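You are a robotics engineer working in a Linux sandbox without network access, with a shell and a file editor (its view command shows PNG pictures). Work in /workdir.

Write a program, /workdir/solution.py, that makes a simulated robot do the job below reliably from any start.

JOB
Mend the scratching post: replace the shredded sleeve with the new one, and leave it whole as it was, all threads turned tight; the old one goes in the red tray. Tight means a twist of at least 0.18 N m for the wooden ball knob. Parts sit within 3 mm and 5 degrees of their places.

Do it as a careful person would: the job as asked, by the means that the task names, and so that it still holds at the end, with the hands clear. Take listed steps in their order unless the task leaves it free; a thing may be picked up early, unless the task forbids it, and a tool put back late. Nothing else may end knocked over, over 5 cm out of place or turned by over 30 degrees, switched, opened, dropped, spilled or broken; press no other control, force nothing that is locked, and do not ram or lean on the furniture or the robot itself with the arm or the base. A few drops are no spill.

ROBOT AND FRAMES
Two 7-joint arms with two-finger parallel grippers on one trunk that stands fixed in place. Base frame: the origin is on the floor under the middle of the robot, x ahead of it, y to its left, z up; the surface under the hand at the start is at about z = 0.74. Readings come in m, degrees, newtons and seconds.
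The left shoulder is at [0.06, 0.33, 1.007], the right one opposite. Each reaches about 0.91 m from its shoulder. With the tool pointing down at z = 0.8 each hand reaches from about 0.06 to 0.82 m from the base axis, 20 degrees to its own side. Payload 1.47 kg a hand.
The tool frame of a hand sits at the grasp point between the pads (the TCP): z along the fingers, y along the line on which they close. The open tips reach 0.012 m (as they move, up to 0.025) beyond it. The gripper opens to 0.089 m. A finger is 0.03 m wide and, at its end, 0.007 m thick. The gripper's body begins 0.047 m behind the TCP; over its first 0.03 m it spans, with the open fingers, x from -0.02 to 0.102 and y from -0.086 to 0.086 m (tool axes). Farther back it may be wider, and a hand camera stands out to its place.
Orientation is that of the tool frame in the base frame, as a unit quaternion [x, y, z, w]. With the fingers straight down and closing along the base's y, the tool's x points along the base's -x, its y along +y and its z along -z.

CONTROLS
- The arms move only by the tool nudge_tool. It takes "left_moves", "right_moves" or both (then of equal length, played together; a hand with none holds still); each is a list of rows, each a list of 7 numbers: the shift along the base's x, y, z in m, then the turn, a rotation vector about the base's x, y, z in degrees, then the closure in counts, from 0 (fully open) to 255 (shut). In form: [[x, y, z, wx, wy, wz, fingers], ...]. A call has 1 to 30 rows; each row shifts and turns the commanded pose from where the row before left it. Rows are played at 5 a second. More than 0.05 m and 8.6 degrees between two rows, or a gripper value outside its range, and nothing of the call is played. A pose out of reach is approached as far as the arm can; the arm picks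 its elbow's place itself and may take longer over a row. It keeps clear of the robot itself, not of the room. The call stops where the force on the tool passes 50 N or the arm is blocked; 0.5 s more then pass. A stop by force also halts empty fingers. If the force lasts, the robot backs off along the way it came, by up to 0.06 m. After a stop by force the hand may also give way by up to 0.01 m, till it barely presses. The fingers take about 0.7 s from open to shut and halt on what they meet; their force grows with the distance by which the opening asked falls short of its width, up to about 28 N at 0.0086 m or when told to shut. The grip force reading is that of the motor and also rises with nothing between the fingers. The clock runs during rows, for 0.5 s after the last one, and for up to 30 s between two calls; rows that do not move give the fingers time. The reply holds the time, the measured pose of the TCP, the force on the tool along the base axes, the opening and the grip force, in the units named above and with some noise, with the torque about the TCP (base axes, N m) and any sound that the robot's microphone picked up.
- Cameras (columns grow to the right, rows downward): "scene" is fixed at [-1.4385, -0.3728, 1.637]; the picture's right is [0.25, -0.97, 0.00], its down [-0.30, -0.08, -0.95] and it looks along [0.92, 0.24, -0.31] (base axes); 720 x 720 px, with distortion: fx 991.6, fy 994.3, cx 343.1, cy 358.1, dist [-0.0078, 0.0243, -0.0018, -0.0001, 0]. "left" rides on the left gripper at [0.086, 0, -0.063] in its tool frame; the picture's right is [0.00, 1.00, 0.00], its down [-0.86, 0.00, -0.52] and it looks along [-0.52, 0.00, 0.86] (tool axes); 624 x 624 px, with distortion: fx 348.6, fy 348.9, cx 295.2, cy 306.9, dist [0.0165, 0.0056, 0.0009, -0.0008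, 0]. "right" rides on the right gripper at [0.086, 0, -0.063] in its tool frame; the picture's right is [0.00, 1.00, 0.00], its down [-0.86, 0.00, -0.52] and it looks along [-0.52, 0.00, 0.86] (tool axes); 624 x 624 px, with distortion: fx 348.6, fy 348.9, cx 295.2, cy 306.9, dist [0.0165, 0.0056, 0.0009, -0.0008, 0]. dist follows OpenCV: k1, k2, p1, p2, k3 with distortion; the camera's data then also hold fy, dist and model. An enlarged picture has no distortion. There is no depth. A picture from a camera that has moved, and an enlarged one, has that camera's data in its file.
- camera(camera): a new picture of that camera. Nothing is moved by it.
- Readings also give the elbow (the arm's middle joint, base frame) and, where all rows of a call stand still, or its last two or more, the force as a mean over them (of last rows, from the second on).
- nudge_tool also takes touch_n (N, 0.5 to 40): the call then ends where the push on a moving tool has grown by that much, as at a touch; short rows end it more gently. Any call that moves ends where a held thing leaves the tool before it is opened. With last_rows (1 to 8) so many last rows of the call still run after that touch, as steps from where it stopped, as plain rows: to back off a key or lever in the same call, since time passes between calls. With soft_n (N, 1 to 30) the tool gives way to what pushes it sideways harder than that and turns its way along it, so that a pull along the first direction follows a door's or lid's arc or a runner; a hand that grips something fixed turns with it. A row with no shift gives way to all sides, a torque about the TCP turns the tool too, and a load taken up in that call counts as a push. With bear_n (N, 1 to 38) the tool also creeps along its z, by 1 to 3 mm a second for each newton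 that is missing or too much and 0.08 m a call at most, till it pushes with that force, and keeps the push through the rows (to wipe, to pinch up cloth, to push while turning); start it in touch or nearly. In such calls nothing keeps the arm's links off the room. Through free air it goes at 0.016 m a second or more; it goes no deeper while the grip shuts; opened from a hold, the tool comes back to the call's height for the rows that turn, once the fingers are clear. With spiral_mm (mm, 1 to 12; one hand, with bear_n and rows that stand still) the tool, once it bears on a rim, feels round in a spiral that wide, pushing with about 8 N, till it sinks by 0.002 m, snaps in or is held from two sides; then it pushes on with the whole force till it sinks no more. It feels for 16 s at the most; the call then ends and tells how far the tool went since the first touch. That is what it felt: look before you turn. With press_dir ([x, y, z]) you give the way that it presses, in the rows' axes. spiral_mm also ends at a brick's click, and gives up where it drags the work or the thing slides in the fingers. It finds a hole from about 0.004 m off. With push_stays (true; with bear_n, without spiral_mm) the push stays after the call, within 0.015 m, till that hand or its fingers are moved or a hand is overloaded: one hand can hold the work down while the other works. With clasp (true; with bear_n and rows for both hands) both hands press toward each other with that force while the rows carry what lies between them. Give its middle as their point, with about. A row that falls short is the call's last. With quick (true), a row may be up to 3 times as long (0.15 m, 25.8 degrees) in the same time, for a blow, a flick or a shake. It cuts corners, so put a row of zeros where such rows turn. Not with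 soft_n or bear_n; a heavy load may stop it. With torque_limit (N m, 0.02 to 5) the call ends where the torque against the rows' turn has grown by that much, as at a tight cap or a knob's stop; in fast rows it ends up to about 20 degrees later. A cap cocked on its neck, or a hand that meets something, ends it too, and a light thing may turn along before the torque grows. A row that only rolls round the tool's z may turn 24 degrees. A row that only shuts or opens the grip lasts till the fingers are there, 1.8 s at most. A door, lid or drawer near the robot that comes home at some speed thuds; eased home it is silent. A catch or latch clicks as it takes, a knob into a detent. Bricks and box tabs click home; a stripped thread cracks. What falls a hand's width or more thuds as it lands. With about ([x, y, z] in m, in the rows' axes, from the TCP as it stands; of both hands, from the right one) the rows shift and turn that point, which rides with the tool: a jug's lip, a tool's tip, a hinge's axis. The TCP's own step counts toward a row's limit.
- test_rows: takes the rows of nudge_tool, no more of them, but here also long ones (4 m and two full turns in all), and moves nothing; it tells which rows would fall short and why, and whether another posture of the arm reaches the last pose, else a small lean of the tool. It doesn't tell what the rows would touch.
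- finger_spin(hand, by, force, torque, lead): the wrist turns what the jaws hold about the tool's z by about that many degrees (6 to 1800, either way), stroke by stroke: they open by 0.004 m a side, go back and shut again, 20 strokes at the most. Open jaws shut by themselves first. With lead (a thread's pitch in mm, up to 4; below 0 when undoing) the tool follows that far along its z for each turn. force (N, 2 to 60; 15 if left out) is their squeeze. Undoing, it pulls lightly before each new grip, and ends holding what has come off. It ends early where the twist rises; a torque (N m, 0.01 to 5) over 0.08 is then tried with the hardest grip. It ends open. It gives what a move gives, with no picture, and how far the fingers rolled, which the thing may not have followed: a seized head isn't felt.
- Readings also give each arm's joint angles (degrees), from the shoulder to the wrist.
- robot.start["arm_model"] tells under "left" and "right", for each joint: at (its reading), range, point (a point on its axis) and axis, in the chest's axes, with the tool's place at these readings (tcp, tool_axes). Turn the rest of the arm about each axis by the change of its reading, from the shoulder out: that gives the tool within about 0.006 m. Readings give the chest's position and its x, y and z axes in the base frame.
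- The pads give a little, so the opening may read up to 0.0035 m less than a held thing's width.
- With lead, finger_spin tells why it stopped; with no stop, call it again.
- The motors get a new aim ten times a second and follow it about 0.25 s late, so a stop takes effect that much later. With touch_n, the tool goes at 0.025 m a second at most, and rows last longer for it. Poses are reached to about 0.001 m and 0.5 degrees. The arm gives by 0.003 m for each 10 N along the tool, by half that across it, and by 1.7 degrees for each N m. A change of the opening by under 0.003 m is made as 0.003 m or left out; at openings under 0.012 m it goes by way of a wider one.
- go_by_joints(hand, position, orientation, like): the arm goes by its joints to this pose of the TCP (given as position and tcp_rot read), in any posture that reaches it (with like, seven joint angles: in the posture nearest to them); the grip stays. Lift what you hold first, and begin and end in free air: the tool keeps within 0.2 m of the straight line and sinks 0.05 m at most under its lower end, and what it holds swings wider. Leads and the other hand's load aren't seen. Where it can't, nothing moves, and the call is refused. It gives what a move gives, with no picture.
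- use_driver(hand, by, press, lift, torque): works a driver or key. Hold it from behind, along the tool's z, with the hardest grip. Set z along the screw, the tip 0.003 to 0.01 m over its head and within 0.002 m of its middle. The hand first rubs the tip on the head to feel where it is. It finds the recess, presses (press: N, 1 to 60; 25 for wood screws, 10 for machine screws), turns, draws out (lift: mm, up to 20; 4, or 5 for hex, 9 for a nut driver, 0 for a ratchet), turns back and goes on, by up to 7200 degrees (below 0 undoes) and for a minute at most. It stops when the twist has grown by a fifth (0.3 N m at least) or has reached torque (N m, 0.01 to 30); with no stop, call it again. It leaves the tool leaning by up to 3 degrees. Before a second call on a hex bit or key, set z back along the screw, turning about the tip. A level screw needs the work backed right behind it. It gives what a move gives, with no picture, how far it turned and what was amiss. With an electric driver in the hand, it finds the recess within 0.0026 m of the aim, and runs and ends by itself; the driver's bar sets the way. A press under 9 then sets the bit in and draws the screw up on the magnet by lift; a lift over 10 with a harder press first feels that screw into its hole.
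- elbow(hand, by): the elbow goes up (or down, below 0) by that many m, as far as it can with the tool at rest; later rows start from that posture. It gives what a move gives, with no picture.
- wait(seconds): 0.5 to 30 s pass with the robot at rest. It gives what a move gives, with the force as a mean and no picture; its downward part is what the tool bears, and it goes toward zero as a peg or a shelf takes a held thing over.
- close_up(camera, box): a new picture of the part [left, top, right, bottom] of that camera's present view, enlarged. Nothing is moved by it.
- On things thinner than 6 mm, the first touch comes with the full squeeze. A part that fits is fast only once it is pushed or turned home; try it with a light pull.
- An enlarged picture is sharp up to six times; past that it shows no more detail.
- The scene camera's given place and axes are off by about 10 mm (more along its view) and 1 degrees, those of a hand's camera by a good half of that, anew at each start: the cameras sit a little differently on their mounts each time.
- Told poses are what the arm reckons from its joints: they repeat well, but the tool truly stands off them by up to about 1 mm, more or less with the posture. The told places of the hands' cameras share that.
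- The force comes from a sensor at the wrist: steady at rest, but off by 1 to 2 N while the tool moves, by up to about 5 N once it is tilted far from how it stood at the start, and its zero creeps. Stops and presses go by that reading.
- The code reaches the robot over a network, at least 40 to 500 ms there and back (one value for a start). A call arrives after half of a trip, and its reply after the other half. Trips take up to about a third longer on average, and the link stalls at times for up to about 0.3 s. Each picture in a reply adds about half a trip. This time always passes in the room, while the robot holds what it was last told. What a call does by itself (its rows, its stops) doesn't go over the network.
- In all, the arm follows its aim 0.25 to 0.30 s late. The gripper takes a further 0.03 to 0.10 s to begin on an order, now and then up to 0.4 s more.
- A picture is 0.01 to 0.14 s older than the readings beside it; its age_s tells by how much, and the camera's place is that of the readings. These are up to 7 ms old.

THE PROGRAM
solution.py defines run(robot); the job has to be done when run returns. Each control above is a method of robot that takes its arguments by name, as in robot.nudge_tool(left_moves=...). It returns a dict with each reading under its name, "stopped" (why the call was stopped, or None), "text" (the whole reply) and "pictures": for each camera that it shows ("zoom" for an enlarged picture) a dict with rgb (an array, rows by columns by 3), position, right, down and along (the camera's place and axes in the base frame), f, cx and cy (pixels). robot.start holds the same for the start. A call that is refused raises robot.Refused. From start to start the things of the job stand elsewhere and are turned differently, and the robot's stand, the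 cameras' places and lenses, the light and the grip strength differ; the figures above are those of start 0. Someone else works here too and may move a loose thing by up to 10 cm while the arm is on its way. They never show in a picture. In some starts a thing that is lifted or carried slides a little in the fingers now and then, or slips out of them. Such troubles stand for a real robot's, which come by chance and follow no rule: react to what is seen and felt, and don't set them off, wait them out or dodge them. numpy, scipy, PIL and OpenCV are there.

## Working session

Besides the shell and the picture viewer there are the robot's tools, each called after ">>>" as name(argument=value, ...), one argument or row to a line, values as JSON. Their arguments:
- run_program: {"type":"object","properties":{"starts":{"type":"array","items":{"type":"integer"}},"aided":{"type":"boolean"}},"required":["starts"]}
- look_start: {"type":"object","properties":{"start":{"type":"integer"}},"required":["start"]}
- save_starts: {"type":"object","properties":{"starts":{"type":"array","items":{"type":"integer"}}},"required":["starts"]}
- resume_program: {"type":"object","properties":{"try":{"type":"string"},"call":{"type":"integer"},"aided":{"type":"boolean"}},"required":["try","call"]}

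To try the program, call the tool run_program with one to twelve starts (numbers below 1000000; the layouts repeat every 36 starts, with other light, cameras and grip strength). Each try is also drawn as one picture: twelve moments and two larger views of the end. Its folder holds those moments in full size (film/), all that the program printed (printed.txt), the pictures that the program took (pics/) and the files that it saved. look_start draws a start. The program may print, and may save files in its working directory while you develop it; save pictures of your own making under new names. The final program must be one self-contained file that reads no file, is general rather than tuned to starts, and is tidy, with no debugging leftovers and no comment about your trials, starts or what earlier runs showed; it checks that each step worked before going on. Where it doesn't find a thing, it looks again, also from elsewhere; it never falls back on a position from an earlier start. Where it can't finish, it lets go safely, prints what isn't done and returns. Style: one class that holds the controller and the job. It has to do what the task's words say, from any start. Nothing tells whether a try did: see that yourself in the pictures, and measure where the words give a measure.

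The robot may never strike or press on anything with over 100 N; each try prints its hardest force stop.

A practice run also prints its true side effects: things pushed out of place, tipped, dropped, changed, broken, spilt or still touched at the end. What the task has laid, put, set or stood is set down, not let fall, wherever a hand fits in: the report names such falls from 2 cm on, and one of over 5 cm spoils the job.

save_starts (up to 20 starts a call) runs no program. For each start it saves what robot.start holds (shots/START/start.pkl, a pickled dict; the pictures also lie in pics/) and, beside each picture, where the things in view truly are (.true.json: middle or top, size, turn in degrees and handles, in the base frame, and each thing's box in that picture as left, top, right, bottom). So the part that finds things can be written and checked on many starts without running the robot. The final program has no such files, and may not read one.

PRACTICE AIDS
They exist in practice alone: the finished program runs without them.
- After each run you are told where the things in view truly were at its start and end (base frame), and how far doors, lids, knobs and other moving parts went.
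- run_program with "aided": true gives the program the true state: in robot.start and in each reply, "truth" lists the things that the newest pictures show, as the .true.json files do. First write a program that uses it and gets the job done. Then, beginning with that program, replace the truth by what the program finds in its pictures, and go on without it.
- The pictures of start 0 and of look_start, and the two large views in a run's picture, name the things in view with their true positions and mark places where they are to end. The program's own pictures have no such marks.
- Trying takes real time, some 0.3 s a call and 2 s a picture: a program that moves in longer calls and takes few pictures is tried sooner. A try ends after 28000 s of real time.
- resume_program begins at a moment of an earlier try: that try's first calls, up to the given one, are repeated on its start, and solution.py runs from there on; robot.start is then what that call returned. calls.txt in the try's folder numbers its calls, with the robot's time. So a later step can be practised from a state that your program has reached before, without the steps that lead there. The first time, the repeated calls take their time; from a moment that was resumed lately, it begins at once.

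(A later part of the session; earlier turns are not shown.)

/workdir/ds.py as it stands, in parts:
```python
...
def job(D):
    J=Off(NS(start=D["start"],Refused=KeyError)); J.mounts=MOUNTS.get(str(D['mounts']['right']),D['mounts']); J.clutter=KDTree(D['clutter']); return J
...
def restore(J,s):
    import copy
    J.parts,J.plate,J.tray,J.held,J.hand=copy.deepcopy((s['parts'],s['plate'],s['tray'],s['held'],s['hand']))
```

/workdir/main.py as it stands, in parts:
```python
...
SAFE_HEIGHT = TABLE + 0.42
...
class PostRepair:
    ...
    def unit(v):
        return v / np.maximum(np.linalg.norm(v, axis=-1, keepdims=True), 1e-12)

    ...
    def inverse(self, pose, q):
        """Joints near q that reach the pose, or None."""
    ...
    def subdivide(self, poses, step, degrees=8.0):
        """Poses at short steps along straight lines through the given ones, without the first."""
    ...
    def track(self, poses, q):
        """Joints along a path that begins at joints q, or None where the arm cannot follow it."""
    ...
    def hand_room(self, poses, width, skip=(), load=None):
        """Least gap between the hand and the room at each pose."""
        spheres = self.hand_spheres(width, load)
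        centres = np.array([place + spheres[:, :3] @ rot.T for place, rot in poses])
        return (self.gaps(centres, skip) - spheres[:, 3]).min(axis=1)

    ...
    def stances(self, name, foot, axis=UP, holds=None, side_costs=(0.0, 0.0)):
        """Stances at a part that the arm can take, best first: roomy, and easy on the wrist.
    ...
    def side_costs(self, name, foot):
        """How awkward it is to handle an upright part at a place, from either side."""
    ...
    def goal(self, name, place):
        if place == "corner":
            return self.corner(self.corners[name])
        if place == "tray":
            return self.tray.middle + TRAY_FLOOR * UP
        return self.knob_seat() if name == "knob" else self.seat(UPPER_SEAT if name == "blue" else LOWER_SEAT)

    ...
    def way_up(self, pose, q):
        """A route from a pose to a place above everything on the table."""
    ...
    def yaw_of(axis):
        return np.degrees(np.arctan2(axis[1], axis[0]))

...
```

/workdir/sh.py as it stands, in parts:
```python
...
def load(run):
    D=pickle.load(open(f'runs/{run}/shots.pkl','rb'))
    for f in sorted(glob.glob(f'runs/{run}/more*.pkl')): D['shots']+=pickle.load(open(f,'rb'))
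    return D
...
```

```bash
cd /workdir && cat src/e_job.py
```

```text
    # ------------------------------------------------------------------ the knob's thread

    def count_thread(self, degrees):
        self.threaded = min(max(self.threaded + degrees, 0.0), THREAD_DEGREES)
        if "knob" in self.parts:
            self.parts["knob"].foot = self.knob_seat()

    def spin(self, by):
        """Turn the knob along its thread, stroke by stroke; return why the turning stopped."""
        options = {"lead": PITCH_MM, "torque": TIGHT_NM} if by > 0 else {"lead": -PITCH_MM}
        stopped = self.command("finger_spin", hand=self.hand, by=by, force=30, **options)
        self.count_thread(self.state.get("fingers rolled", 0.0))
        return stopped

    def twist(self, degrees):
        """Turn the gripped knob in under a light push, or else out under a light pull; tell if it came away."""
        about = (self.load_foot() - self.pose()[0]) * [1, 1, 0] if self.held else np.zeros(3)
        height = self.pose()[0][2]
        self.play([np.r_[np.zeros(5), -degrees / 8]] * 8, about=about.tolist(),
                  bear_n=4, soft_n=1.5, press_dir=[0, 0, -1 if degrees > 0 else 1])
        self.count_thread(degrees)
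        return self.pose()[0][2] > height + 0.004

    def unscrew(self, stance):
        """Spin the knob nearly off, then twist it under a pull, so that it comes free without jamming."""
        q = self.joints()
        for _ in range(8):
            if self.threaded < 2 * STROKE:
                break
            if "come off" in self.spin(max(1.5 * STROKE - self.threaded, -1800)):
                return
        for _ in range(12):
            self.set_fingers(stance.width)
            self.roll_wrist(q)
            self.move((stance.at[0] + self.knob_seat() - stance.foot, stance.at[1]), step=0.005)
            self.set_fingers(0.0)
            if self.twist(-STROKE):
                return
        raise RuntimeError("the knob does not come off its thread")

    def start_thread(self, stance):
        """Feel the knob onto the stud and turn it in; a light pull shows that the thread has caught."""
        place, rot = stance.at
        for aside in (np.zeros(3), *0.002 * self.ring(UP, 6)):
            self.move((place + aside + 0.01 * UP, rot), step=0.005)
            self.follow([self.shifted(-0.016 * UP)], 0.002, touch_n=3)
            self.settle()
            if self.pose()[0][2] < place[2] + 0.002:
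                break
        else:
            raise RuntimeError("the knob does not go onto the stud")
        self.twist(STROKE)
        if self.twist(0):
            self.threaded = 0.0
            raise RuntimeError("the knob's thread does not catch")

    def tighten(self):
        """Spin the knob in until the twist rises; if that comes too soon or not at all, it has to go on anew."""
        stance = self.approach("knob", self.knob_seat())
        q = self.joints()
        twisted = any("twist" in self.spin(1800) for _ in range(8))
        self.tight = twisted and self.threaded > THREAD_DEGREES - 180
        if not self.tight:
            self.steps = [PLAN[0], PLAN[-1]]
        self.leave("knob", stance, q)
        if not self.tight:
            raise RuntimeError("the knob does not get tight at the end of its thread")

    # ------------------------------------------------------------------ handling the parts

    def load_foot(self):
        place, rot = self.pose()
        return place + rot @ self.held.foot

    def approach(self, name, goal):
        """Bring open fingers round a part that is to go to a goal, following it if it has been moved."""
        self.use(self.able_hand(name))
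        for _ in range(5):
            part = self.parts[name]
            stance = self.best_stance(name, part.foot, part.axis, None, self.side_costs(name, goal))
            self.travel(stance.near, stance.q_near, [stance.at, stance.above])
            self.set_fingers(stance.width)
            if self.recheck(name) > 0.006:
                continue
            part = self.parts[name]
            flipped = part.axis @ stance.axis < 0
            foot, axis = (part.foot + SLEEVE_LENGTH * part.axis, -part.axis) if flipped else (part.foot, part.axis)
            ahead = self.unit(stance.ahead - axis * (stance.ahead @ axis))
            stance = self.stance(name, foot, axis, ahead, stance.hold, stance.width)
            self.move(stance.at, step=0.01, touch_n=8)
            if self.recheck(name) < 0.005:
                return stance
            self.move(stance.near, step=0.02)
        raise RuntimeError(f"{LABELS[name]} does not stay in one place")

    def leave(self, name, stance, q):
        """Let go of a part, back away from it and see that it stays."""
        self.set_fingers(stance.width)
        if name == "knob" and self.on_rod(stance.foot):
            self.roll_wrist(q)
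        self.move((self.pose()[0] + stance.near[0] - stance.at[0], stance.near[1]), step=0.015)
        self.recheck(name)

    def pick(self, name, goal):
        """Grip a part and lift it clear; it is put back if more than its own weight hangs on it."""
        stance = self.approach(name, goal)
        q, free, screwed = self.joints(), self.force(), name == "knob" and self.on_rod(stance.foot)
        if screwed:
            self.unscrew(stance)
        self.set_fingers(0.0)
        width, gripped = self.reading("gripper_width"), self.pose()
        if abs(width - 2 * (BALL_RADIUS if name == "knob" else RADIUS)) > 0.006:
            raise RuntimeError(f"the fingers did not close on {LABELS[name]}")
        part = self.parts.pop(name)
        self.held = SimpleNamespace(name=name, width=width, foot=stance.hold.foot, axis=stance.hold.axis, cost=0.0)
        stopped = self.follow([(stance.above[0], stance.above[1] @ stance.at[1].T @ gripped[1])], 0.015, touch_n=5)
        if stopped or self.force()[2] < free[2] - 6:
            self.follow([gripped], 0.015, touch_n=15)
            self.held, self.parts[name] = None, part
            raise RuntimeError(f"{LABELS[name]} does not come free")
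        if screwed:
            self.threaded = 0.0
            self.roll_wrist(q)
        self.check_load()
        sag = (stance.above[0] + stance.above[1] @ stance.hold.foot - self.load_foot())[2]
        if sag > 0.003:
            self.follow([self.shifted(sag * UP)], 0.015)

    def places_for_load(self, place):
        """The place itself, if the load is held well enough for it; then free corners, to take it anew."""
        name = self.held.name
        if place == "tray" or place == "rod" and self.steep(self.held) == (name == "knob"):
            yield place
        planned = self.corners.get(name)
        for index in sorted(range(4), key=lambda index: (index != planned, self.side_costs(name, self.corner(index)).min())):
            if self.gaps(self.corner(index) + 0.05 * UP) > RADIUS + 0.01:
                self.corners[name] = index
                yield "corner"

    def carry(self, name, wanted):
        """Take the load to a place, or beside it where the rod shows well; return the place and its stance."""
        side_costs = SIDE_CHANGE * (np.arange(2) != (self.joints()[6] < 0))
        for place in self.places_for_load(wanted):
            for stance in self.stances(name, self.goal(name, place), UP, [self.held], side_costs):
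                inward = self.unit((self.arms[self.hand].shoulder - stance.foot) * [1, 1, 0])
                entry = (stance.above[0] + 0.06 * inward * (place == "rod"), stance.above[1])
                q = self.inverse(entry, stance.q_above)
                self.travel(entry, stance.q_above if q is None else q, [stance.above, stance.at, stance.near])
                return place, stance
        raise RuntimeError(f"{LABELS[name]} cannot be set down as it is held")

    def aim(self, name, place, stance):
        """Hold the load upright over its place, going by pictures of both; return the final stance."""
        views = []
        for _ in range(5):
            views.append(self.check_load())
            if place == "rod":
                self.find_rod(views)
            elif place == "tray":
                self.find_tray(views[-1:])
            stance = self.stance(name, self.goal(name, place), UP, stance.ahead, self.held, stance.width)
            miss = stance.above[0] - self.pose()[0]
            self.move(self.shifted(max(miss[2], 0) * UP), stance.above, step=0.015)
            if np.linalg.norm(miss) < (0.003 if place == "rod" else 0.008):
                return stance
        raise RuntimeError(f"{LABELS[name]} does not line up with its place")

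    def settle(self):
        """Press the load down lightly while giving way to the sides."""
        self.play(np.zeros((8, 6)), bear_n=4, soft_n=1, press_dir=[0, 0, -1])

    def lower(self, goal):
        """Let the load down until it rests at the goal's height, easing it along the rod where it catches."""
        for _ in range(12):
            height = self.load_foot()[2] - goal[2]
            if height < -0.015:
                break
            drop, step = (height - 0.006, 0.005) if height > 0.01 else (0.014, 0.002)
            if not self.follow([self.shifted(-drop * UP)], step, touch_n=4):
                continue
            if self.load_foot()[2] > goal[2] + 0.006:
                self.check_load()
            if self.load_foot()[2] < goal[2] + 0.006:
                return
            if not self.on_rod(goal) or self.load_foot()[2] > ROD_TOP + 0.008:
                break
            self.settle()
        raise RuntimeError(f"{LABELS[self.held.name]} does not come to rest in its place")

    def put(self, name, place):
        place, stance = self.carry(name, place)
        stance, q = self.aim(name, place, stance), self.joints()
        if name == "knob" and place == "rod":
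            self.start_thread(stance)
        else:
            self.lower(stance.foot)
        foot = self.goal(name, place) if place == "rod" else np.r_[self.load_foot()[:2], stance.foot[2]]
        self.held, self.parts[name] = None, SimpleNamespace(foot=foot, axis=UP)
        self.leave(name, stance, q)

    # ------------------------------------------------------------------ the job

    def is_at(self, name, place):
        part = self.parts.get(name)
        if part is None:
            return False
        if place == "tray":
            return (np.abs(self.inside(self.tray, part.foot + MIDDLE[name] * part.axis)) < TRAY_HALF - 0.025).all()
        if place == "corner":
            return part.axis[2] > 0.98 and not self.on_rod(part.foot) and abs(part.foot[2] - PLATE_TOP) < 0.005
        return part.axis[2] > 0.98 and np.linalg.norm(part.foot - self.goal(name, place)) < 0.01

    def use_loaded_hand(self):
        self.use(next((hand for hand in HANDS if self.loads[hand]), self.hand))

    def bring(self, name, place):
        self.use_loaded_hand()
        for _ in range(3):
            if self.is_at(name, place):
                return
            if not self.held:
                self.pick(name, self.goal(name, place))
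            self.put(name, place)
        if not self.is_at(name, place):
            raise RuntimeError(f"{LABELS[name]} does not get to its place")

    def back_off(self):
        """Free an empty hand of whatever it is at, and take it up."""
        if not self.held:
            self.set_fingers(min(max(self.reading("gripper_width") + 0.016, 0.07), OPEN))
        self.follow([self.shifted(0.03 * UP * (self.pose()[0][2] < SAFE_HEIGHT - 0.045))], 0.005, touch_n=6)
        self.rise()

    def withdraw(self):
        """Set down what is still held and take the hand away."""
        with suppress(*self.setbacks):
            self.use_loaded_hand()
            if self.held:
                self.back_off()
                self.put(self.held.name, "corner")
        with suppress(*self.setbacks):
            if self.held:
                self.follow([self.shifted((TABLE - 0.005 - self.load_foot()[2]) * UP)], 0.005, touch_n=4)
        self.held = None
        with suppress(*self.setbacks):
            self.back_off()
            self.rest()

    def mend(self):
        """Work through the steps. After a setback, look where everything is, but first try a held part again."""
        straight_on = False
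        for _ in range(TRIES):
            try:
                if not self.corners:
                    self.survey()
                else:
                    self.back_off()
                    if not straight_on:
                        self.find_work(self.look_around())
                while self.steps:
                    self.bring(*self.steps[0])
                    del self.steps[0]
                if not self.tight:
                    self.tighten()
                break
            except self.setbacks as setback:
                print(f"Setback: {setback}.")
                straight_on = bool(self.held) and not straight_on
        self.withdraw()
        left = [f"bringing {LABELS[name]} to the {place}" for name, place in self.steps]
        left += [] if self.tight else ["tightening the knob"]
        print("Not done: " + ", ".join(left) + "." if left else "The post is mended.")


def run(robot):
    PostRepair(robot).mend()
```

```bash
cd /workdir && sed -n 1,22p src/c_plan.py; cat src/dev.py; cat few.py x1.py x2.py; cat plan_test.py pt.sh; cat ds.py sh.py sub.py
```

```text
    # ------------------------------------------------------------------ planning

    def usual_holds(self, name, axis=UP):
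        """Ways to have a part in the fingers, as its foot and axis in the tool frame."""
        if name != "knob":
            choices = [(SLEEVE_TILT, SLEEVE_GRIP, short) for short in (0.005, 0.012, 0.019)]
        elif axis[2] > 0.7:
            choices = [(self.knob_tilt, KNOB_GRIP, 0.0)]
        else:
            choices = [(SLEEVE_TILT, KNOB_GRIP + 0.004, short) for short in (0.009, 0.013)]
        rots = [self.tool_axes(self.heading(0), tilt) for tilt, _, _ in choices]
        return [SimpleNamespace(foot=np.array([short, 0, -height]) @ rot, axis=UP @ rot, cost=200 * short)
                for (_, height, short), rot in zip(choices, rots)]

    @staticmethod
    def steep(hold):
        """Whether the fingers point along the part's axis."""
        return hold.axis[2] < -0.95

    def stance(self, name, foot, axis, ahead, hold, width):
        """Poses for handling a part: at it, near it with open fingers, and with it lifted free."""
        side = self.unit(np.array([0, 1, 0]) - hold.axis[1] * hold.axis)


# ================= development harness =================
import pickle, time, traceback, copy
NAMES = {"knob": "wooden ball knob", "blue": "blue sleeve", "old": "shredded sleeve", "new": "new sleeve"}
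np.set_printoptions(precision=4, suppress=True, linewidth=200)
def mm(v): return "[" + " ".join("%.1f" % (1000 * x) for x in v) + "]"
class Dev(PostRepair):
    def __init__(self, robot):
        self.logf = open("log.txt", "w", buffering=1); self.truth = {}; self.shots = []; self.tag = ""; self.fits = []
        super().__init__(robot); self.learn(robot.start)
    def log(self, *a): print(*a, file=self.logf)
    def learn(self, r):
        for t in r.get("truth") or []: self.truth[t["name"]] = t
    def command(self, control, **a):
        try: return super().command(control, **a)
        finally:
            self.learn(self.state); r = self.reading
            o = {k: v for k, v in a.items() if k not in ("hand", "position", "orientation", "like", "about", "force", "lead") and not k.endswith("moves")}
            n = len(a.get(self.hand + "_moves", []))
            extra = " | ".join(x for x in self.state["text"].split("\n") if not x.startswith(("left", "right", "chest", "time", "stopped")))
            if control != "wait" or self.tag == "force":
                self.log(f"  {self.state['time']:6.1f} {self.hand[0]} {control[:6]}{n or ''} {o or ''} p{r('position')} F{r('contact_force')} w{r('gripper_width')} q{[round(x) for x in r('joint angles')]} {(self.state['stopped'] or '')[:110]} {extra}")
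    def force(self):
        self.tag = "force"; f = super().force(); self.tag = ""; return f
    def view(self, hand, reply):
        v = super().view(hand, reply); self.learn(reply)
        st = [f.name for f in traceback.extract_stack()][-8:-1]
        self.shots.append(dict(hand=hand, lens=v.lens, told=v.told, tool=v.tool, width=v.width, png=cv2.imencode(".png", v.rgb)[1], truth=copy.deepcopy(self.truth), fresh=[t["name"] for t in reply.get("truth") or []],
                               held=copy.deepcopy(self.held), parts=copy.deepcopy(self.parts), plate=copy.deepcopy(self.plate), tray=copy.deepcopy(self.tray), stack=st, time=self.state["time"], valid=np.packbits(v.valid)))
        return v
    def fit(self, views, names, *a):
        f = super().fit(views, names, *a); self.fits.append("%s:%.2f" % ("+".join(names), f.quality)); return f
    def qs(self):
        s = " ".join(self.fits); self.fits = []; return s
    def err(self, name, foot, axis):
        t = self.truth.get(NAMES[name])
        if not t: return "at " + mm(foot) + " tilt %.1f" % self.angle(axis, UP)
        return "err " + mm(foot + axis * (0.0295 if name == "knob" else 0.051) - t["centre"]) + " tilt %.1f/%s" % (self.angle(axis, UP), t["tilt"])
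    def find_post(self, views): self.postlog(super().find_post, views)
    def find_rod(self, views): self.postlog(super().find_rod, views)
    def postlog(self, f, views):
        try: f(views)
        finally:
            t = self.truth.get("scratching post base")
            self.log("   V post #%d" % len(self.shots), len(views), "err " + mm(self.plate.middle[:2] - t["centre"][:2]) + " yaw %.1f" % ((self.plate.yaw - t["yaw"] + 45) % 90 - 45) if t else mm(self.plate.middle), self.qs())
    def find_tray(self, views, anywhere=False):
        try: super().find_tray(views, anywhere)
        finally:
            t = self.truth.get("post scrap")
            self.log("   V tray #%d" % len(self.shots), len(views), "err " + mm(self.tray.middle[:2] - t["top"][:2]) + " yaw %.1f" % ((self.tray.yaw - t["yaw"] + 90) % 180 - 90) if t else mm(self.tray.middle), self.qs())
    def find_work(self, views):
        t = time.process_time()
        try: super().find_work(views)
        finally: self.log("   V work", [(n, self.err(n, p.foot, p.axis)) for n, p in self.parts.items()], self.qs(), "cpu %.0f" % (time.process_time() - t))
    def recheck(self, name):
        d = -1
        try: d = super().recheck(name); return d
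        finally:
            p = self.parts.get(name); self.log("   V recheck #%d" % len(self.shots), name, "moved %.1f" % (1000 * d), p and self.err(name, p.foot, p.axis), self.qs())
    def check_load(self):
        h = self.held; f = h.foot
        try: return super().check_load()
        finally:
            p, R = self.pose(); self.log("   V load #%d" % len(self.shots), h.name, "shift", mm(R @ (h.foot - f)), self.err(h.name, p + R @ h.foot, R @ h.axis), self.qs())
    def pick(self, name, goal): self.log("PICK", name); super().pick(name, goal)
    def put(self, name, place): self.log("PUT", name, place); super().put(name, place)
    def tighten(self): self.log("TIGHTEN"); super().tighten(); self.log("TIGHT", self.threaded)
    def back_off(self): self.log("BACKOFF"); super().back_off()
    def plan_work(self): super().plan_work(); self.log("PLAN", self.knob_hand, self.knob_tilt, self.corners, "clutter", self.clutter.n)
def run(robot):
    J = KIND(robot)
    import builtins
    def pr(*a, **k):
        builtins.print(*a, **k)
        if "file" not in k: J.log("PRINT", *a); J.log("".join(traceback.format_exc().splitlines(True)[-9:-1:2]) if "Setback" in str(a) else "")
    globals()["print"] = pr
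    try: J.mend()
    except Exception: J.log(traceback.format_exc()); builtins.print(traceback.format_exc()[-300:])
    finally:
        pickle.dump(dict(shots=J.shots[:40], mounts=J.mounts, start={k: v for k, v in robot.start.items() if k != "pictures"}, clutter=J.clutter.data), open("shots.pkl", "wb"))
        for k in (1, 2):
            if J.shots[40 * k:]: pickle.dump(J.shots[40 * k:40 * k + 40], open(f"more{k}.pkl", "wb"))
TRIES = 6
def run(robot):
    f=open('log.txt','w',buffering=1)
    def show(r,tag):
        R=Rotation.from_quat(r['right_tcp_rot']).as_matrix()
        c=robot.camera(camera='right'); T={t['name']:t for t in c.get('truth') or []}
        k=T.get('wooden ball knob',{}); b=T.get('scratching post base',{})
        print(tag,'%.0f'%r['time'],r['right_position'],'z',np.degrees(R[:2,2]).round(1),'q7',r['right_joint angles'][6],'w',r['right_gripper_width'],r['right_contact_force'],r['right_ft_torque'],'| knob',k.get('centre'),k.get('yaw'),k.get('tilt'),'base',b.get('centre'),b.get('yaw'),b.get('tilt'),r['stopped'] or '',' '.join(x for x in r['text'].split('\n') if not x.startswith(('left','right','chest','time','stopped'))),file=f)
    r=robot.finger_spin(hand='right',by=-430,force=30,lead=-1.25); show(r,'spin')
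    def roll(deg,c,n=6,dz=0,**o): return robot.nudge_tool(right_moves=[[0,0,dz/n,0,0,deg/n,c]]*n,**o)
    for i in range(5):
        r=roll(-72,90,3); r=roll(0,255,2); show(r,'grip')
        r=roll(72,255,6,bear_n=4,press_dir=[0,0,1]); show(r,'pull')
        if r['right_position'][2]>1.027: break
        r=roll(0,90,2)
TRIES = 6
class X(Dev):
    def lower(self, goal):
        if self.on_rod(goal):
            self.move(self.shifted(np.array([0.003, -0.002, 0]) * (1 if self.held.name == "new" else -1)))
        super().lower(goal)
import sys,time,numpy as np
from types import SimpleNamespace as NS
from tools import *
src=''.join(open('src/'+f).read() for f in('a_head.py','b_kin.py','c_plan.py'))
exec(src); PostRepair.view=lambda *a:None
np.set_printoptions(precision=3,suppress=True,linewidth=170)
def world(s):
    S=start(s); T=truth(s); J=PostRepair(NS(start=S,Refused=KeyError))
    b=T['scratching post base']; t=T['post scrap']
    J.plate=NS(middle=np.r_[b['centre'][:2],0],yaw=b['yaw']); J.tray=NS(middle=np.r_[t['top'][:2],0],yaw=t['yaw'])
    J.parts={'knob':NS(foot=J.seat(KNOB_SEAT),axis=UP),'blue':NS(foot=J.seat(UPPER_SEAT),axis=UP),'old':NS(foot=J.seat(LOWER_SEAT),axis=UP),'new':NS(foot=np.r_[T['new sleeve']['centre'][:2],TABLE],axis=UP)}
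    if 'leaflet' in T:
        L=T['leaflet']; a=J.heading(L['yaw']); c=np.cross(UP,a)
        J.clutter=KDTree([np.r_[L['centre'][:2],TABLE+0.265*h]+a*u-c*0.096*(1-h) for h in np.linspace(0.1,1,6) for u in np.linspace(-.21,.21,11)])
    return J
if __name__=='__main__':
  for s in (map(int,sys.argv[1:]) if len(sys.argv)>1 else range(36)):
    J=world(s); t0=time.time(); J.plan_work(); t1=time.time()-t0
    out=f"{s:2d} {J.knob_hand[0]} {J.knob_tilt:.0f} corners k{(J.plate.yaw+45+90*J.corners['knob'])%360:.0f} b{(J.plate.yaw+45+90*J.corners['blue'])%360:.0f} t{t1:.1f} |"
    for name,goal in (('knob',J.corner(J.corners['knob'])),('blue',J.corner(J.corners['blue'])),('old',J.tray.middle+TRAY_FLOOR*UP),('new',J.seat(LOWER_SEAT)),('blue',J.seat(UPPER_SEAT)),('knob',J.seat(KNOB_SEAT))):
        J.hand=J.hand_for(name)
        try:
            sc=J.side_costs(name,goal); a=next(J.stances(name,J.parts[name].foot,side_costs=sc)); part=J.parts.pop(name)
            b=next(J.stances(name,goal,UP,J.usual_holds(name)[:1],8.0*(np.arange(2)!=a.side)))
            J.held=NS(name=name,foot=(part.foot-a.at[0])@a.at[1],axis=UP@a.at[1]); J.state[J.hand+'_gripper_width']=0.04 if name=='knob' else 0.056
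            r=J.route(a.above,b.above,a.q_above); J.held=None
            y=lambda st:np.degrees(np.arctan2(st.ahead[1],st.ahead[0]))
            out+=f" {name[0]} {y(a):4.0f}/{a.room*1e3:2.0f}>{y(b):4.0f}/{b.room*1e3:2.0f} "+((f"{len(r[0])}:{np.abs(r[1][-1]-b.q_above).max():.1f}"+('' if J.track([b.above,b.at,b.near],r[1][-1]) else 'STUCK')) if r else 'NOROUTE')+('n' if min(a.width,b.width)==0.072 else ' ')+'|'
        except StopIteration as e: out+=f' {name} FAIL|'
        J.parts[name]=NS(foot=goal,axis=UP)
    print(out,flush=True)
python3 plan_test.py $(seq 0 17) > v/p1.txt & python3 plan_test.py $(seq 18 35) > v/p2.txt; wait; cat v/p1.txt v/p2.txt | sed 's/| k[^|]*|$//; s/corners //; s/  */ /g; s/ [23]:0\.[0-7]//g; s/k [-0-9]*\/25>/k/; s/ b [0-9]*\/58>/b/; s/> [0-9]*\/58//; s/ t[0-9.]* //'
import sys,glob,pickle,numpy as np,cv2
from types import SimpleNamespace as NS
from sh import *
exec(open('/workdir/main.py').read())
np.set_printoptions(precision=3,suppress=True,linewidth=190)
NAMES = {"knob": "wooden ball knob", "blue": "blue sleeve", "old": "shredded sleeve", "new": "new sleeve"}
RUNS=sorted(r.split('/')[1] for r in glob.glob('runs/01[67]_start*/shots.pkl'))
import os
MOUNTS={k:v for f in glob.glob('v/mounts*.pkl') for k,v in pickle.load(open(f,'rb')).items()}
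class Off(PostRepair):
    def view(self,*a): return None
def job(D):
    J=Off(NS(start=D["start"],Refused=KeyError)); J.mounts=MOUNTS.get(str(D['mounts']['right']),D['mounts']); J.clutter=KDTree(D['clutter']); return J
def mkview(J,s):
    v=NS(hand=s['hand'],lens=s['lens'],told=s['told'],rgb=rgb(s),tool=s['tool'],width=s['width'],layers={},load=s['held']); v.valid=(v.rgb.max(2)>0).astype(np.uint8); v.valid=cv2.morphologyEx(v.valid,cv2.MORPH_CLOSE,np.ones((3,3)))
    v.eye,v.rot=J.camera_pose(v,J.mounts[v.hand]); return v
def tpart(s,n):
    t=s['truth'].get(NAMES[n])
    return t and NS(foot=np.array(t['centre'])-UP*(0.0295 if n=='knob' else 0.051),axis=UP,tilt=t['tilt'])
def tbox(s):
    b,t=s['truth']['scratching post base'],s['truth']['post scrap']
    return NS(middle=np.r_[b['centre'][:2],0],yaw=b['yaw']),NS(middle=np.r_[t['top'][:2],0],yaw=t['yaw'])
def draw(J,v,name,foot,axis,col,im,sc=1):
    P=J.outline(v,name,np.array(foot)[None],np.array(axis)[None],0,24)[0,0]
    for p in J.project(v,P): cv2.circle(im,tuple(np.round(16*((p+.5)*sc-.5)).astype(int)),16,col,-1,cv2.LINE_AA,4)
def restore(J,s):
    import copy
    J.parts,J.plate,J.tray,J.held,J.hand=copy.deepcopy((s['parts'],s['plate'],s['tray'],s['held'],s['hand']))
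import sys,pickle,numpy as np,cv2
from types import SimpleNamespace
import glob
def load(run):
    D=pickle.load(open(f'runs/{run}/shots.pkl','rb'))
    for f in sorted(glob.glob(f'runs/{run}/more*.pkl')): D['shots']+=pickle.load(open(f,'rb'))
    return D
def rgb(s): return cv2.imdecode(s['png'],1)
def mont(ims,labels,cols,size,out='v/a.png'):
    T=[]
    for im,l in zip(ims,labels):
        t=cv2.resize(im,(size,size),interpolation=cv2.INTER_AREA).copy(); cv2.putText(t,l,(3,13),0,0.42,(0,0,0),3); cv2.putText(t,l,(3,13),0,0.42,(0,255,0),1); T.append(t)
    while len(T)%cols: T.append(np.zeros_like(T[0]))
    cv2.imwrite(out,np.vstack([np.hstack(T[i:i+cols]) for i in range(0,len(T),cols)])[...,::-1])
if __name__=='__main__':
    D=load(sys.argv[1]); a,b=int(sys.argv[2]),int(sys.argv[3]); S=D['shots'][a:b]
    mont([rgb(s) for s in S],[f"{a+i} {s['stack'][-3]} {s['stack'][-2]}" for i,s in enumerate(S)],6,260); print(len(D['shots']))
def sub(f,a,b,n=1):
    f='/workdir/src/'+f; s=open(f).read(); assert s.count(a)>=1,(f,a); open(f,'w').write(s.replace(a,b,n))
def between(f,a,b,new):
    f='/workdir/src/'+f; s=open(f).read(); i=s.index(a); j=s.index(b,i); open(f,'w').write(s[:i]+new+s[j:])
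```

```bash
cd /workdir && ls runs/024_start0; cat runs/024_start0/printed.txt | tail -30; tail -50 runs/024_start0/log.txt; df -h . | tail -1
```

```text
calls.txt
film
film.png
log.txt
more1.pkl
pics
printed.txt
shots.pkl
solution.py
Setback: there is no clear way for the arm.
Setback: there is no clear way for the arm.
Setback: there is no clear way for the arm.
Setback: there is no clear way for the arm.
Setback: there is no clear way for the arm.
Setback: there is no clear way for the arm.
Not done: bringing the new sleeve to the rod, bringing the blue sleeve to the rod, bringing the knob to the rod, tightening the knob.
   676.5 r nudge_2  p[0.2999, -0.5599, 1.2001] F[0.1, 0.0, -0.3] w0.0888 q[-43, -22, -1, 100, 0, 102, 92]  
   677.8 r nudge_2 {'touch_n': 6} p[0.3, -0.5598, 1.2001] F[0.1, 0.0, -0.2] w0.0888 q[-43, -22, -1, 100, 0, 102, 92]  
   683.8 r go_by_  p[0.3303, -0.1462, 1.1797] F[0.1, -0.2, 0.3] w0.0888 q[36, -25, -1, 105, -1, 99, -160]  
   687.4 r go_by_  p[0.3303, -0.0266, 1.1802] F[-0.2, -0.3, 0.6] w0.0888 q[38, -5, 6, 86, 6, 104, -135]  
   691.8 r go_by_  p[0.3508, 0.0722, 1.1499] F[0.0, -0.4, 0.0] w0.0888 q[40, 10, 8, 75, 13, 99, -106]  
   700.3 r go_by_  p[0.4505, -0.107, 1.1501] F[0.4, -0.1, 0.4] w0.0888 q[41, 4, -7, 81, -8, 103, 133]  
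   704.3 r go_by_  p[0.4001, -0.2073, 1.1299] F[-0.1, 0.1, -0.4] w0.0888 q[11, -33, 0, 126, 16, 75, 128]  
   709.2 r go_by_  p[0.3003, -0.5592, 1.2] F[0.1, -0.2, 0.1] w0.0888 q[-43, -22, 0, 100, 0, 102, 92]  
   715.1 l go_by_  p[0.3106, 0.2136, 1.1801] F[-0.9, -0.3, 0.2] w0.0696 q[26, -30, -2, 108, 1, 106, -155]  
   723.7 l go_by_  p[0.3704, 0.2332, 1.1597] F[-1.0, -0.1, 0.0] w0.0696 q[16, -26, 0, 110, 0, 96, 127]  
   730.9 l go_by_  p[0.4106, 0.093, 1.1596] F[-0.5, 0.0, 0.0] w0.0696 q[43, -8, -3, 94, -9, 94, -86]  
   V post #60 8 err [0.3 0.8] yaw 2.0 rod:0.78
   V tray #60 8 err [0.2 0.8] yaw 0.1 tray:0.76
   V work [('new', 'err [0.5 0.4 0.0] tilt 0.0/0'), ('knob', 'err [0.0 0.6 0.5] tilt 0.0/0'), ('blue', 'err [1.7 1.3 0.0] tilt 0.0/0'), ('old', 'err [0.5 1.8 0.0] tilt 0.0/0')] new:0.75 knob:0.54 blue:0.64 old:0.55 cpu 1
PICK new
   739.1 l go_by_  p[0.2993, 0.5596, 1.1996] F[-0.8, -0.1, 0.2] w0.0696 q[-42, -22, -1, 100, 0, 102, 92]  
PRINT Setback: there is no clear way for the arm.
  File "solution.py", line 983, in approach
    ~~~~~~~~~~~^^^^^^^^^^^^^^^^^^^^^^^^^^^^^^^^^^^^^^^^^^^^^^^^^^^^^^^
    path, joints = self.way_up(goal, q)
  File "solution.py", line 420, in way_up

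BACKOFF
   742.1 r nudge_2  p[0.2998, -0.5606, 1.1998] F[-0.2, 0.2, -0.2] w0.0888 q[-43, -22, -1, 100, 0, 102, 92]  
   743.4 r nudge_2 {'touch_n': 6} p[0.2999, -0.5606, 1.1999] F[-0.1, 0.2, 0.1] w0.0888 q[-43, -22, -1, 100, 0, 102, 92]  
   749.6 r go_by_  p[0.4212, -0.1683, 1.1803] F[0.2, -0.2, 0.1] w0.0888 q[35, -12, -9, 94, -2, 98, -169]  
   753.2 r go_by_  p[0.4205, -0.0482, 1.1801] F[0.3, 0.2, 0.1] w0.0888 q[38, 7, -3, 72, 5, 107, -144]  
   757.1 r go_by_  p[0.4406, 0.0521, 1.1498] F[0.1, -0.1, 0.1] w0.0888 q[40, 25, -2, 54, 15, 108, -113]  
   764.8 r go_by_  p[0.541, -0.1287, 1.1498] F[0.1, 0.2, 0.2] w0.0888 q[30, 21, -3, 58, -9, 108, 125]  
   768.9 r go_by_  p[0.4903, -0.2295, 1.1299] F[-0.2, 0.1, -0.4] w0.0888 q[3, -17, 2, 112, 18, 74, 121]  
   773.6 r go_by_  p[0.3004, -0.5596, 1.2002] F[0.2, 0.0, 0.1] w0.0888 q[-43, -22, -1, 100, 0, 102, 92]  
   779.6 l go_by_  p[0.401, 0.1909, 1.1795] F[-0.3, -0.3, -0.1] w0.0696 q[20, -13, 0, 95, 2, 103, -159]  
   788.3 l go_by_  p[0.4607, 0.211, 1.1599] F[-0.5, -0.4, 0.3] w0.0696 q[14, -9, 2, 95, 0, 94, 126]  
   795.6 l go_by_  p[0.5009, 0.0714, 1.1598] F[-0.4, 0.1, 0.1] w0.0696 q[32, 10, 3, 73, -8, 96, -91]  
   V post #68 8 err [0.1 0.9] yaw 2.0 rod:0.77
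   V tray #68 8 err [0.1 1.0] yaw 0.1 tray:0.77
   V work [('new', 'err [0.4 0.8 0.0] tilt 0.0/0'), ('knob', 'err [0.1 0.6 0.5] tilt 0.0/0'), ('blue', 'err [1.5 1.5 0.0] tilt 0.0/0'), ('old', 'err [1.0 2.4 0.0] tilt 0.0/0')] new:0.73 knob:0.54 blue:0.61 old:0.55 cpu 2
PICK new
   804.0 l go_by_  p[0.3, 0.56, 1.2] F[-0.3, 0.0, -0.1] w0.0696 q[-42, -22, -1, 100, 0, 102, 92]  
PRINT Setback: there is no clear way for the arm.
  File "solution.py", line 983, in approach
    ~~~~~~~~~~~^^^^^^^^^^^^^^^^^^^^^^^^^^^^^^^^^^^^^^^^^^^^^^^^^^^^^^^
    path, joints = self.way_up(goal, q)
  File "solution.py", line 420, in way_up

BACKOFF
   807.1 r nudge_2  p[0.3003, -0.5597, 1.2001] F[0.2, 0.2, 0.0] w0.0888 q[-43, -22, -1, 100, 0, 102, 92]  
   808.4 r nudge_2 {'touch_n': 6} p[0.3003, -0.5597, 1.2001] F[0.3, -0.1, 0.1] w0.0888 q[-43, -22, -1, 100, 0, 102, 92]  
PRINT Not done: bringing the new sleeve to the rod, bringing the blue sleeve to the rod, bringing the knob to the rod, tightening the knob.

/dev/vda        252G  3.2G   79G   4% /
```

```bash
cd /workdir && cat > t7.py <<'EOF'
from ds import *
D=load('024_start0'); J=job(D); s=D['shots'][-1]; restore(J,s); J.hand='right'; J.knob_hand='left'
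print({n:p.foot for n,p in J.parts.items()},J.plate,J.tray)
J.state['right_gripper_width']=0.0888
p=J.parts['new']; sc=J.side_costs('new',J.goal('new','rod')); print(sc)
for i,st in enumerate(J.stances('new',p.foot,p.axis,None,sc)):
    try: J.way_up(st.near,st.q_near); ok='ok'
    except RuntimeError: ok='NO'
    print(i,'yaw %.0f room %.0f cost %.1f w %.3f short %.0f'%(J.yaw_of(st.ahead),st.room*1e3,st.cost,st.width,st.hold.cost*5),np.degrees(st.q_near).round(),ok)
    if i==0:
        pose=st.near;q=st.q_near
        inward = J.unit((J.arms[J.hand].shoulder - pose[0]) * [1, 1, 0])
        for pull in (0, 0.05, 0.1, -0.05, 0.15, 0.2, 0.25):
            high = (np.r_[(pose[0] + pull * inward)[:2], max(SAFE_HEIGHT, pose[0][2])], pose[1])
            poses=J.subdivide([pose,high],0.012)
            print(pull,J.inverse(high,q) is not None, J.track([pose,high],q) is not None,(1e3*J.hand_room([pose]+poses,0.0888)).round()[:24])
    if i>25: break
EOF
OMP_NUM_THREADS=1 python3 t7.py
```

```text
{'new': array([ 0.46 , -0.018,  0.74 ]), 'knob': array([0.481, 0.059, 0.764]), 'blue': array([0.649, 0.041, 0.764]), 'old': array([0.348, 0.131, 0.744])} namespace(middle=array([0.573, 0.134, 0.   ]), yaw=np.float64(-4.000000000000001)) namespace(middle=array([0.349, 0.132, 0.   ]), yaw=np.float64(4.074327451593338))
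[9.506 1.506]
0 yaw 10 room 17 cost 8.9 w 0.072 short 12 [  52.   -3.   -4.  149. -103.   28.  -48.] NO
0 True True [ 45.  51.  58.  65.  73.  81.  91. 101. 111. 117. 117. 117. 117. 117. 117. 117. 117. 117. 117. 117. 117. 117. 117. 117.]
0.05 True True [ 45.  52.  59.  66.  74.  83.  92. 101. 110. 109. 108. 107. 106. 105. 104. 104. 103. 102. 101. 100. 100.  99.  98.  98.]
0.1 True True [ 45.  52.  59.  67.  76.  84.  94. 103. 103. 102. 100.  99.  97.  96.  95.  94.  93.  92.  91.  90.  89.  88.  87.  87.]
-0.05 True True [ 45.  50.  55.  60.  66.  74.  82.  91. 101. 111. 121. 129. 130. 131. 133. 134. 135. 136. 137. 139. 140. 141. 142. 144.]
0.15 True True [ 45.  52.  60.  68.  78.  87.  96. 100.  98.  96.  94.  90.  86.  83.  81.  80.  80.  82.  84.  85.  84.  84.  84.  84.]
0.2 True True [45. 52. 60. 68. 77. 86. 95. 97. 95. 91. 85. 79. 73. 68. 64. 61. 59. 58. 59. 59. 58. 59. 60. 59.]
0.25 True True [45. 52. 60. 68. 77. 87. 96. 95. 88. 82. 75. 68. 61. 54. 49. 44. 41. 39. 39. 36. 35. 35. 33. 32.]
1 yaw 20 room 16 cost 9.0 w 0.089 short 5 [  44.   -3.   -3.  148. -124.   19.  -41.] ok
2 yaw 10 room 15 cost 9.2 w 0.089 short 12 [  52.   -3.   -4.  149. -103.   28.  -48.] NO
3 yaw -0 room 17 cost 9.8 w 0.072 short 19 [ 58.  -0.  -2. 146. -87.  38. -50.] ok
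4 yaw 20 room 16 cost 10.0 w 0.072 short 5 [  44.   -3.   -3.  148. -124.   19.  -41.] ok
5 yaw 100 room 40 cost 10.5 w 0.089 short 5 [ 13.  13.   1. 128.  63.  56.  49.] ok
6 yaw 90 room 40 cost 10.5 w 0.089 short 5 [ 15.   8.   2. 136.  72.  48.  50.] ok
7 yaw 110 room 33 cost 10.6 w 0.089 short 5 [ 12.  19.   1. 119.  55.  64.  47.] ok
8 yaw 80 room 40 cost 10.6 w 0.089 short 5 [ 18.   3.   2. 142.  83.  40.  50.] ok
9 yaw -0 room 14 cost 10.6 w 0.072 short 12 [ 57.   0.  -2. 145. -88.  37. -50.] ok
10 yaw 70 room 40 cost 10.8 w 0.089 short 5 [ 23.  -1.   3. 146.  97.  31.  49.] ok
11 yaw 10 room 13 cost 10.8 w 0.072 short 5 [  51.   -2.   -4.  147. -104.   28.  -48.] ok
12 yaw -0 room 13 cost 11.4 w 0.089 short 19 [ 58.  -0.  -2. 146. -87.  38. -50.] ok
13 yaw 120 room 24 cost 11.5 w 0.089 short 5 [ 14.  25.  -1. 110.  49.  72.  46.] ok
14 yaw 100 room 35 cost 11.5 w 0.072 short 5 [ 13.  13.   1. 128.  63.  56.  49.] ok
15 yaw -0 room 11 cost 11.5 w 0.072 short 5 [ 56.   1.  -3. 144. -89.  36. -50.] ok
16 yaw 90 room 40 cost 11.5 w 0.072 short 5 [ 15.   8.   2. 136.  72.  48.  50.] ok
17 yaw 80 room 40 cost 11.6 w 0.072 short 5 [ 18.   3.   2. 142.  83.  40.  50.] ok
18 yaw 110 room 28 cost 11.8 w 0.072 short 5 [ 12.  19.   1. 119.  55.  64.  47.] ok
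19 yaw 70 room 40 cost 11.8 w 0.072 short 5 [ 23.  -1.   3. 146.  97.  31.  49.] ok
20 yaw 100 room 40 cost 11.9 w 0.089 short 12 [ 12.  13.   1. 128.  62.  57.  49.] ok
21 yaw 90 room 40 cost 11.9 w 0.089 short 12 [ 14.   7.   1. 136.  71.  49.  49.] ok
22 yaw 110 room 39 cost 12.0 w 0.089 short 12 [ 11.  19.   1. 119.  54.  64.  47.] ok
23 yaw 80 room 40 cost 12.0 w 0.089 short 12 [ 17.   2.   2. 143.  83.  41.  50.] ok
24 yaw 120 room 31 cost 12.1 w 0.089 short 12 [ 13.  25.  -1. 109.  48.  72.  45.] ok
25 yaw -10 room 13 cost 12.2 w 0.072 short 19 [ 62.   5.  -2. 139. -75.  46. -49.] ok
26 yaw 70 room 40 cost 12.2 w 0.089 short 12 [ 22.  -2.   3. 147.  96.  32.  49.] ok
```

```bash
cd /workdir && grep -h "V recheck" runs/02[0-4]*/log.txt | python3 -c "
import sys,re,collections,numpy as np
d=collections.defaultdict(list)
for l in sys.stdin:
    m=re.findall(r'(\w+):(-?[\d.]+)',l)
    if m: d[m[-1][0]].append(float(m[-1][1]))
for k,v in d.items(): print(k,len(v),np.sort(v)[:16],np.median(v))
"; grep -h "V load" runs/02[0-4]*/log.txt | python3 -c "
import sys,re,collections,numpy as np
d=collections.defaultdict(list)
for l in sys.stdin:
    m=re.findall(r'(\w+):(-?[\d.]+)',l)
    if m: d[m[-1][0]].append(max(float(x[1]) for x in m))
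for k,v in d.items(): print(k,len(v),np.sort(v)[:12],np.median(v))
"; grep -n "V recheck.*new\|PRINT" runs/024_start0/log.txt | head -12; grep -h "V work" runs/02[0-4]*/log.txt | sed 's/.*\] //' | cut -c1-150 | head -30
```

```text
knob 154 [0.45 0.52 0.52 0.54 0.54 0.54 0.55 0.55 0.55 0.55 0.55 0.56 0.57 0.57
 0.57 0.57] 0.64
blue 75 [0.18 0.65 0.67 0.69 0.71 0.71 0.76 0.77 0.78 0.79 0.8  0.8  0.81 0.81
 0.81 0.82] 0.87
old 37 [0.45 0.47 0.48 0.49 0.51 0.52 0.52 0.52 0.52 0.53 0.53 0.53 0.53 0.54
 0.54 0.55] 0.59
new 39 [0.29 0.32 0.35 0.59 0.65 0.65 0.67 0.67 0.68 0.71 0.71 0.71 0.72 0.73
 0.73 0.73] 0.75
knob 125 [0.48 0.5  0.51 0.52 0.52 0.53 0.53 0.53 0.53 0.54 0.54 0.55] 0.61
blue 78 [0.76 0.79 0.79 0.81 0.83 0.83 0.83 0.84 0.84 0.84 0.84 0.85] 0.88
old 27 [0.56 0.59 0.59 0.6  0.6  0.6  0.61 0.62 0.63 0.64 0.64 0.64] 0.67
new 56 [0.68 0.7  0.71 0.72 0.73 0.73 0.73 0.73 0.73 0.73 0.73 0.74] 0.77
106:   V recheck #26 new moved 9.6 err [-48.6 -1.4 0.0] tilt 0.0/0 new:0.29
109:   V recheck #27 new moved 14.4 err [-34.2 -0.3 0.0] tilt 0.0/0 new:0.32
112:   V recheck #28 new moved 14.6 err [-19.8 -3.0 0.0] tilt 0.0/0 new:0.35
115:   V recheck #29 new moved 14.7 err [-5.4 -0.2 0.0] tilt 0.0/0 new:0.59
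116:PRINT Setback: there is no clear way for the arm.
140:PRINT Setback: there is no clear way for the arm.
163:PRINT Setback: there is no clear way for the arm.
185:PRINT Setback: there is no clear way for the arm.
208:PRINT Setback: there is no clear way for the arm.
231:PRINT Setback: there is no clear way for the arm.
240:PRINT Not done: bringing the new sleeve to the rod, bringing the blue sleeve to the rod, bringing the knob to the rod, tightening the knob.
new:0.00 new:0.79 new:0.21 new:0.21 new:0.22 new:0.32 new:0.31 new:0.23 new:0.29 cpu 19
new:0.79 cpu 1
new:0.74 cpu 1
new:0.80 cpu 2
new:0.78 cpu 2
new:0.79 cpu 2
new:0.79 cpu 3
new:0.76 cpu 3
new:0.81 cpu 1
new:0.78 cpu 2
new:0.80 cpu 1
new:0.79 cpu 1
new:0.00 new:0.78 new:0.20 new:0.12 new:0.19 new:0.30 new:0.25 new:0.30 new:0.27 cpu 19
 cpu 1
 cpu 2
 cpu 2
 cpu 2
 cpu 2
 cpu 6
 cpu 3
knob:0.41 blue:0.01 blue:0.11 blue:0.08 blue:0.13 blue:0.13 blue:0.21 blue:0.19 blue:0.23 blue:0.21 cpu 13
 cpu 3
knob:0.48 blue:0.00 blue:0.15 blue:0.18 blue:0.15 blue:0.17 blue:0.25 blue:0.24 blue:0.27 blue:0.29 cpu 11
new:0.05 new:0.80 new:0.25 new:0.24 new:0.20 new:0.34 new:0.34 new:0.31 new:0.29 cpu 19
 cpu 2
 cpu 2
 cpu 1
 cpu 1
 cpu 1
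 cpu 1
```

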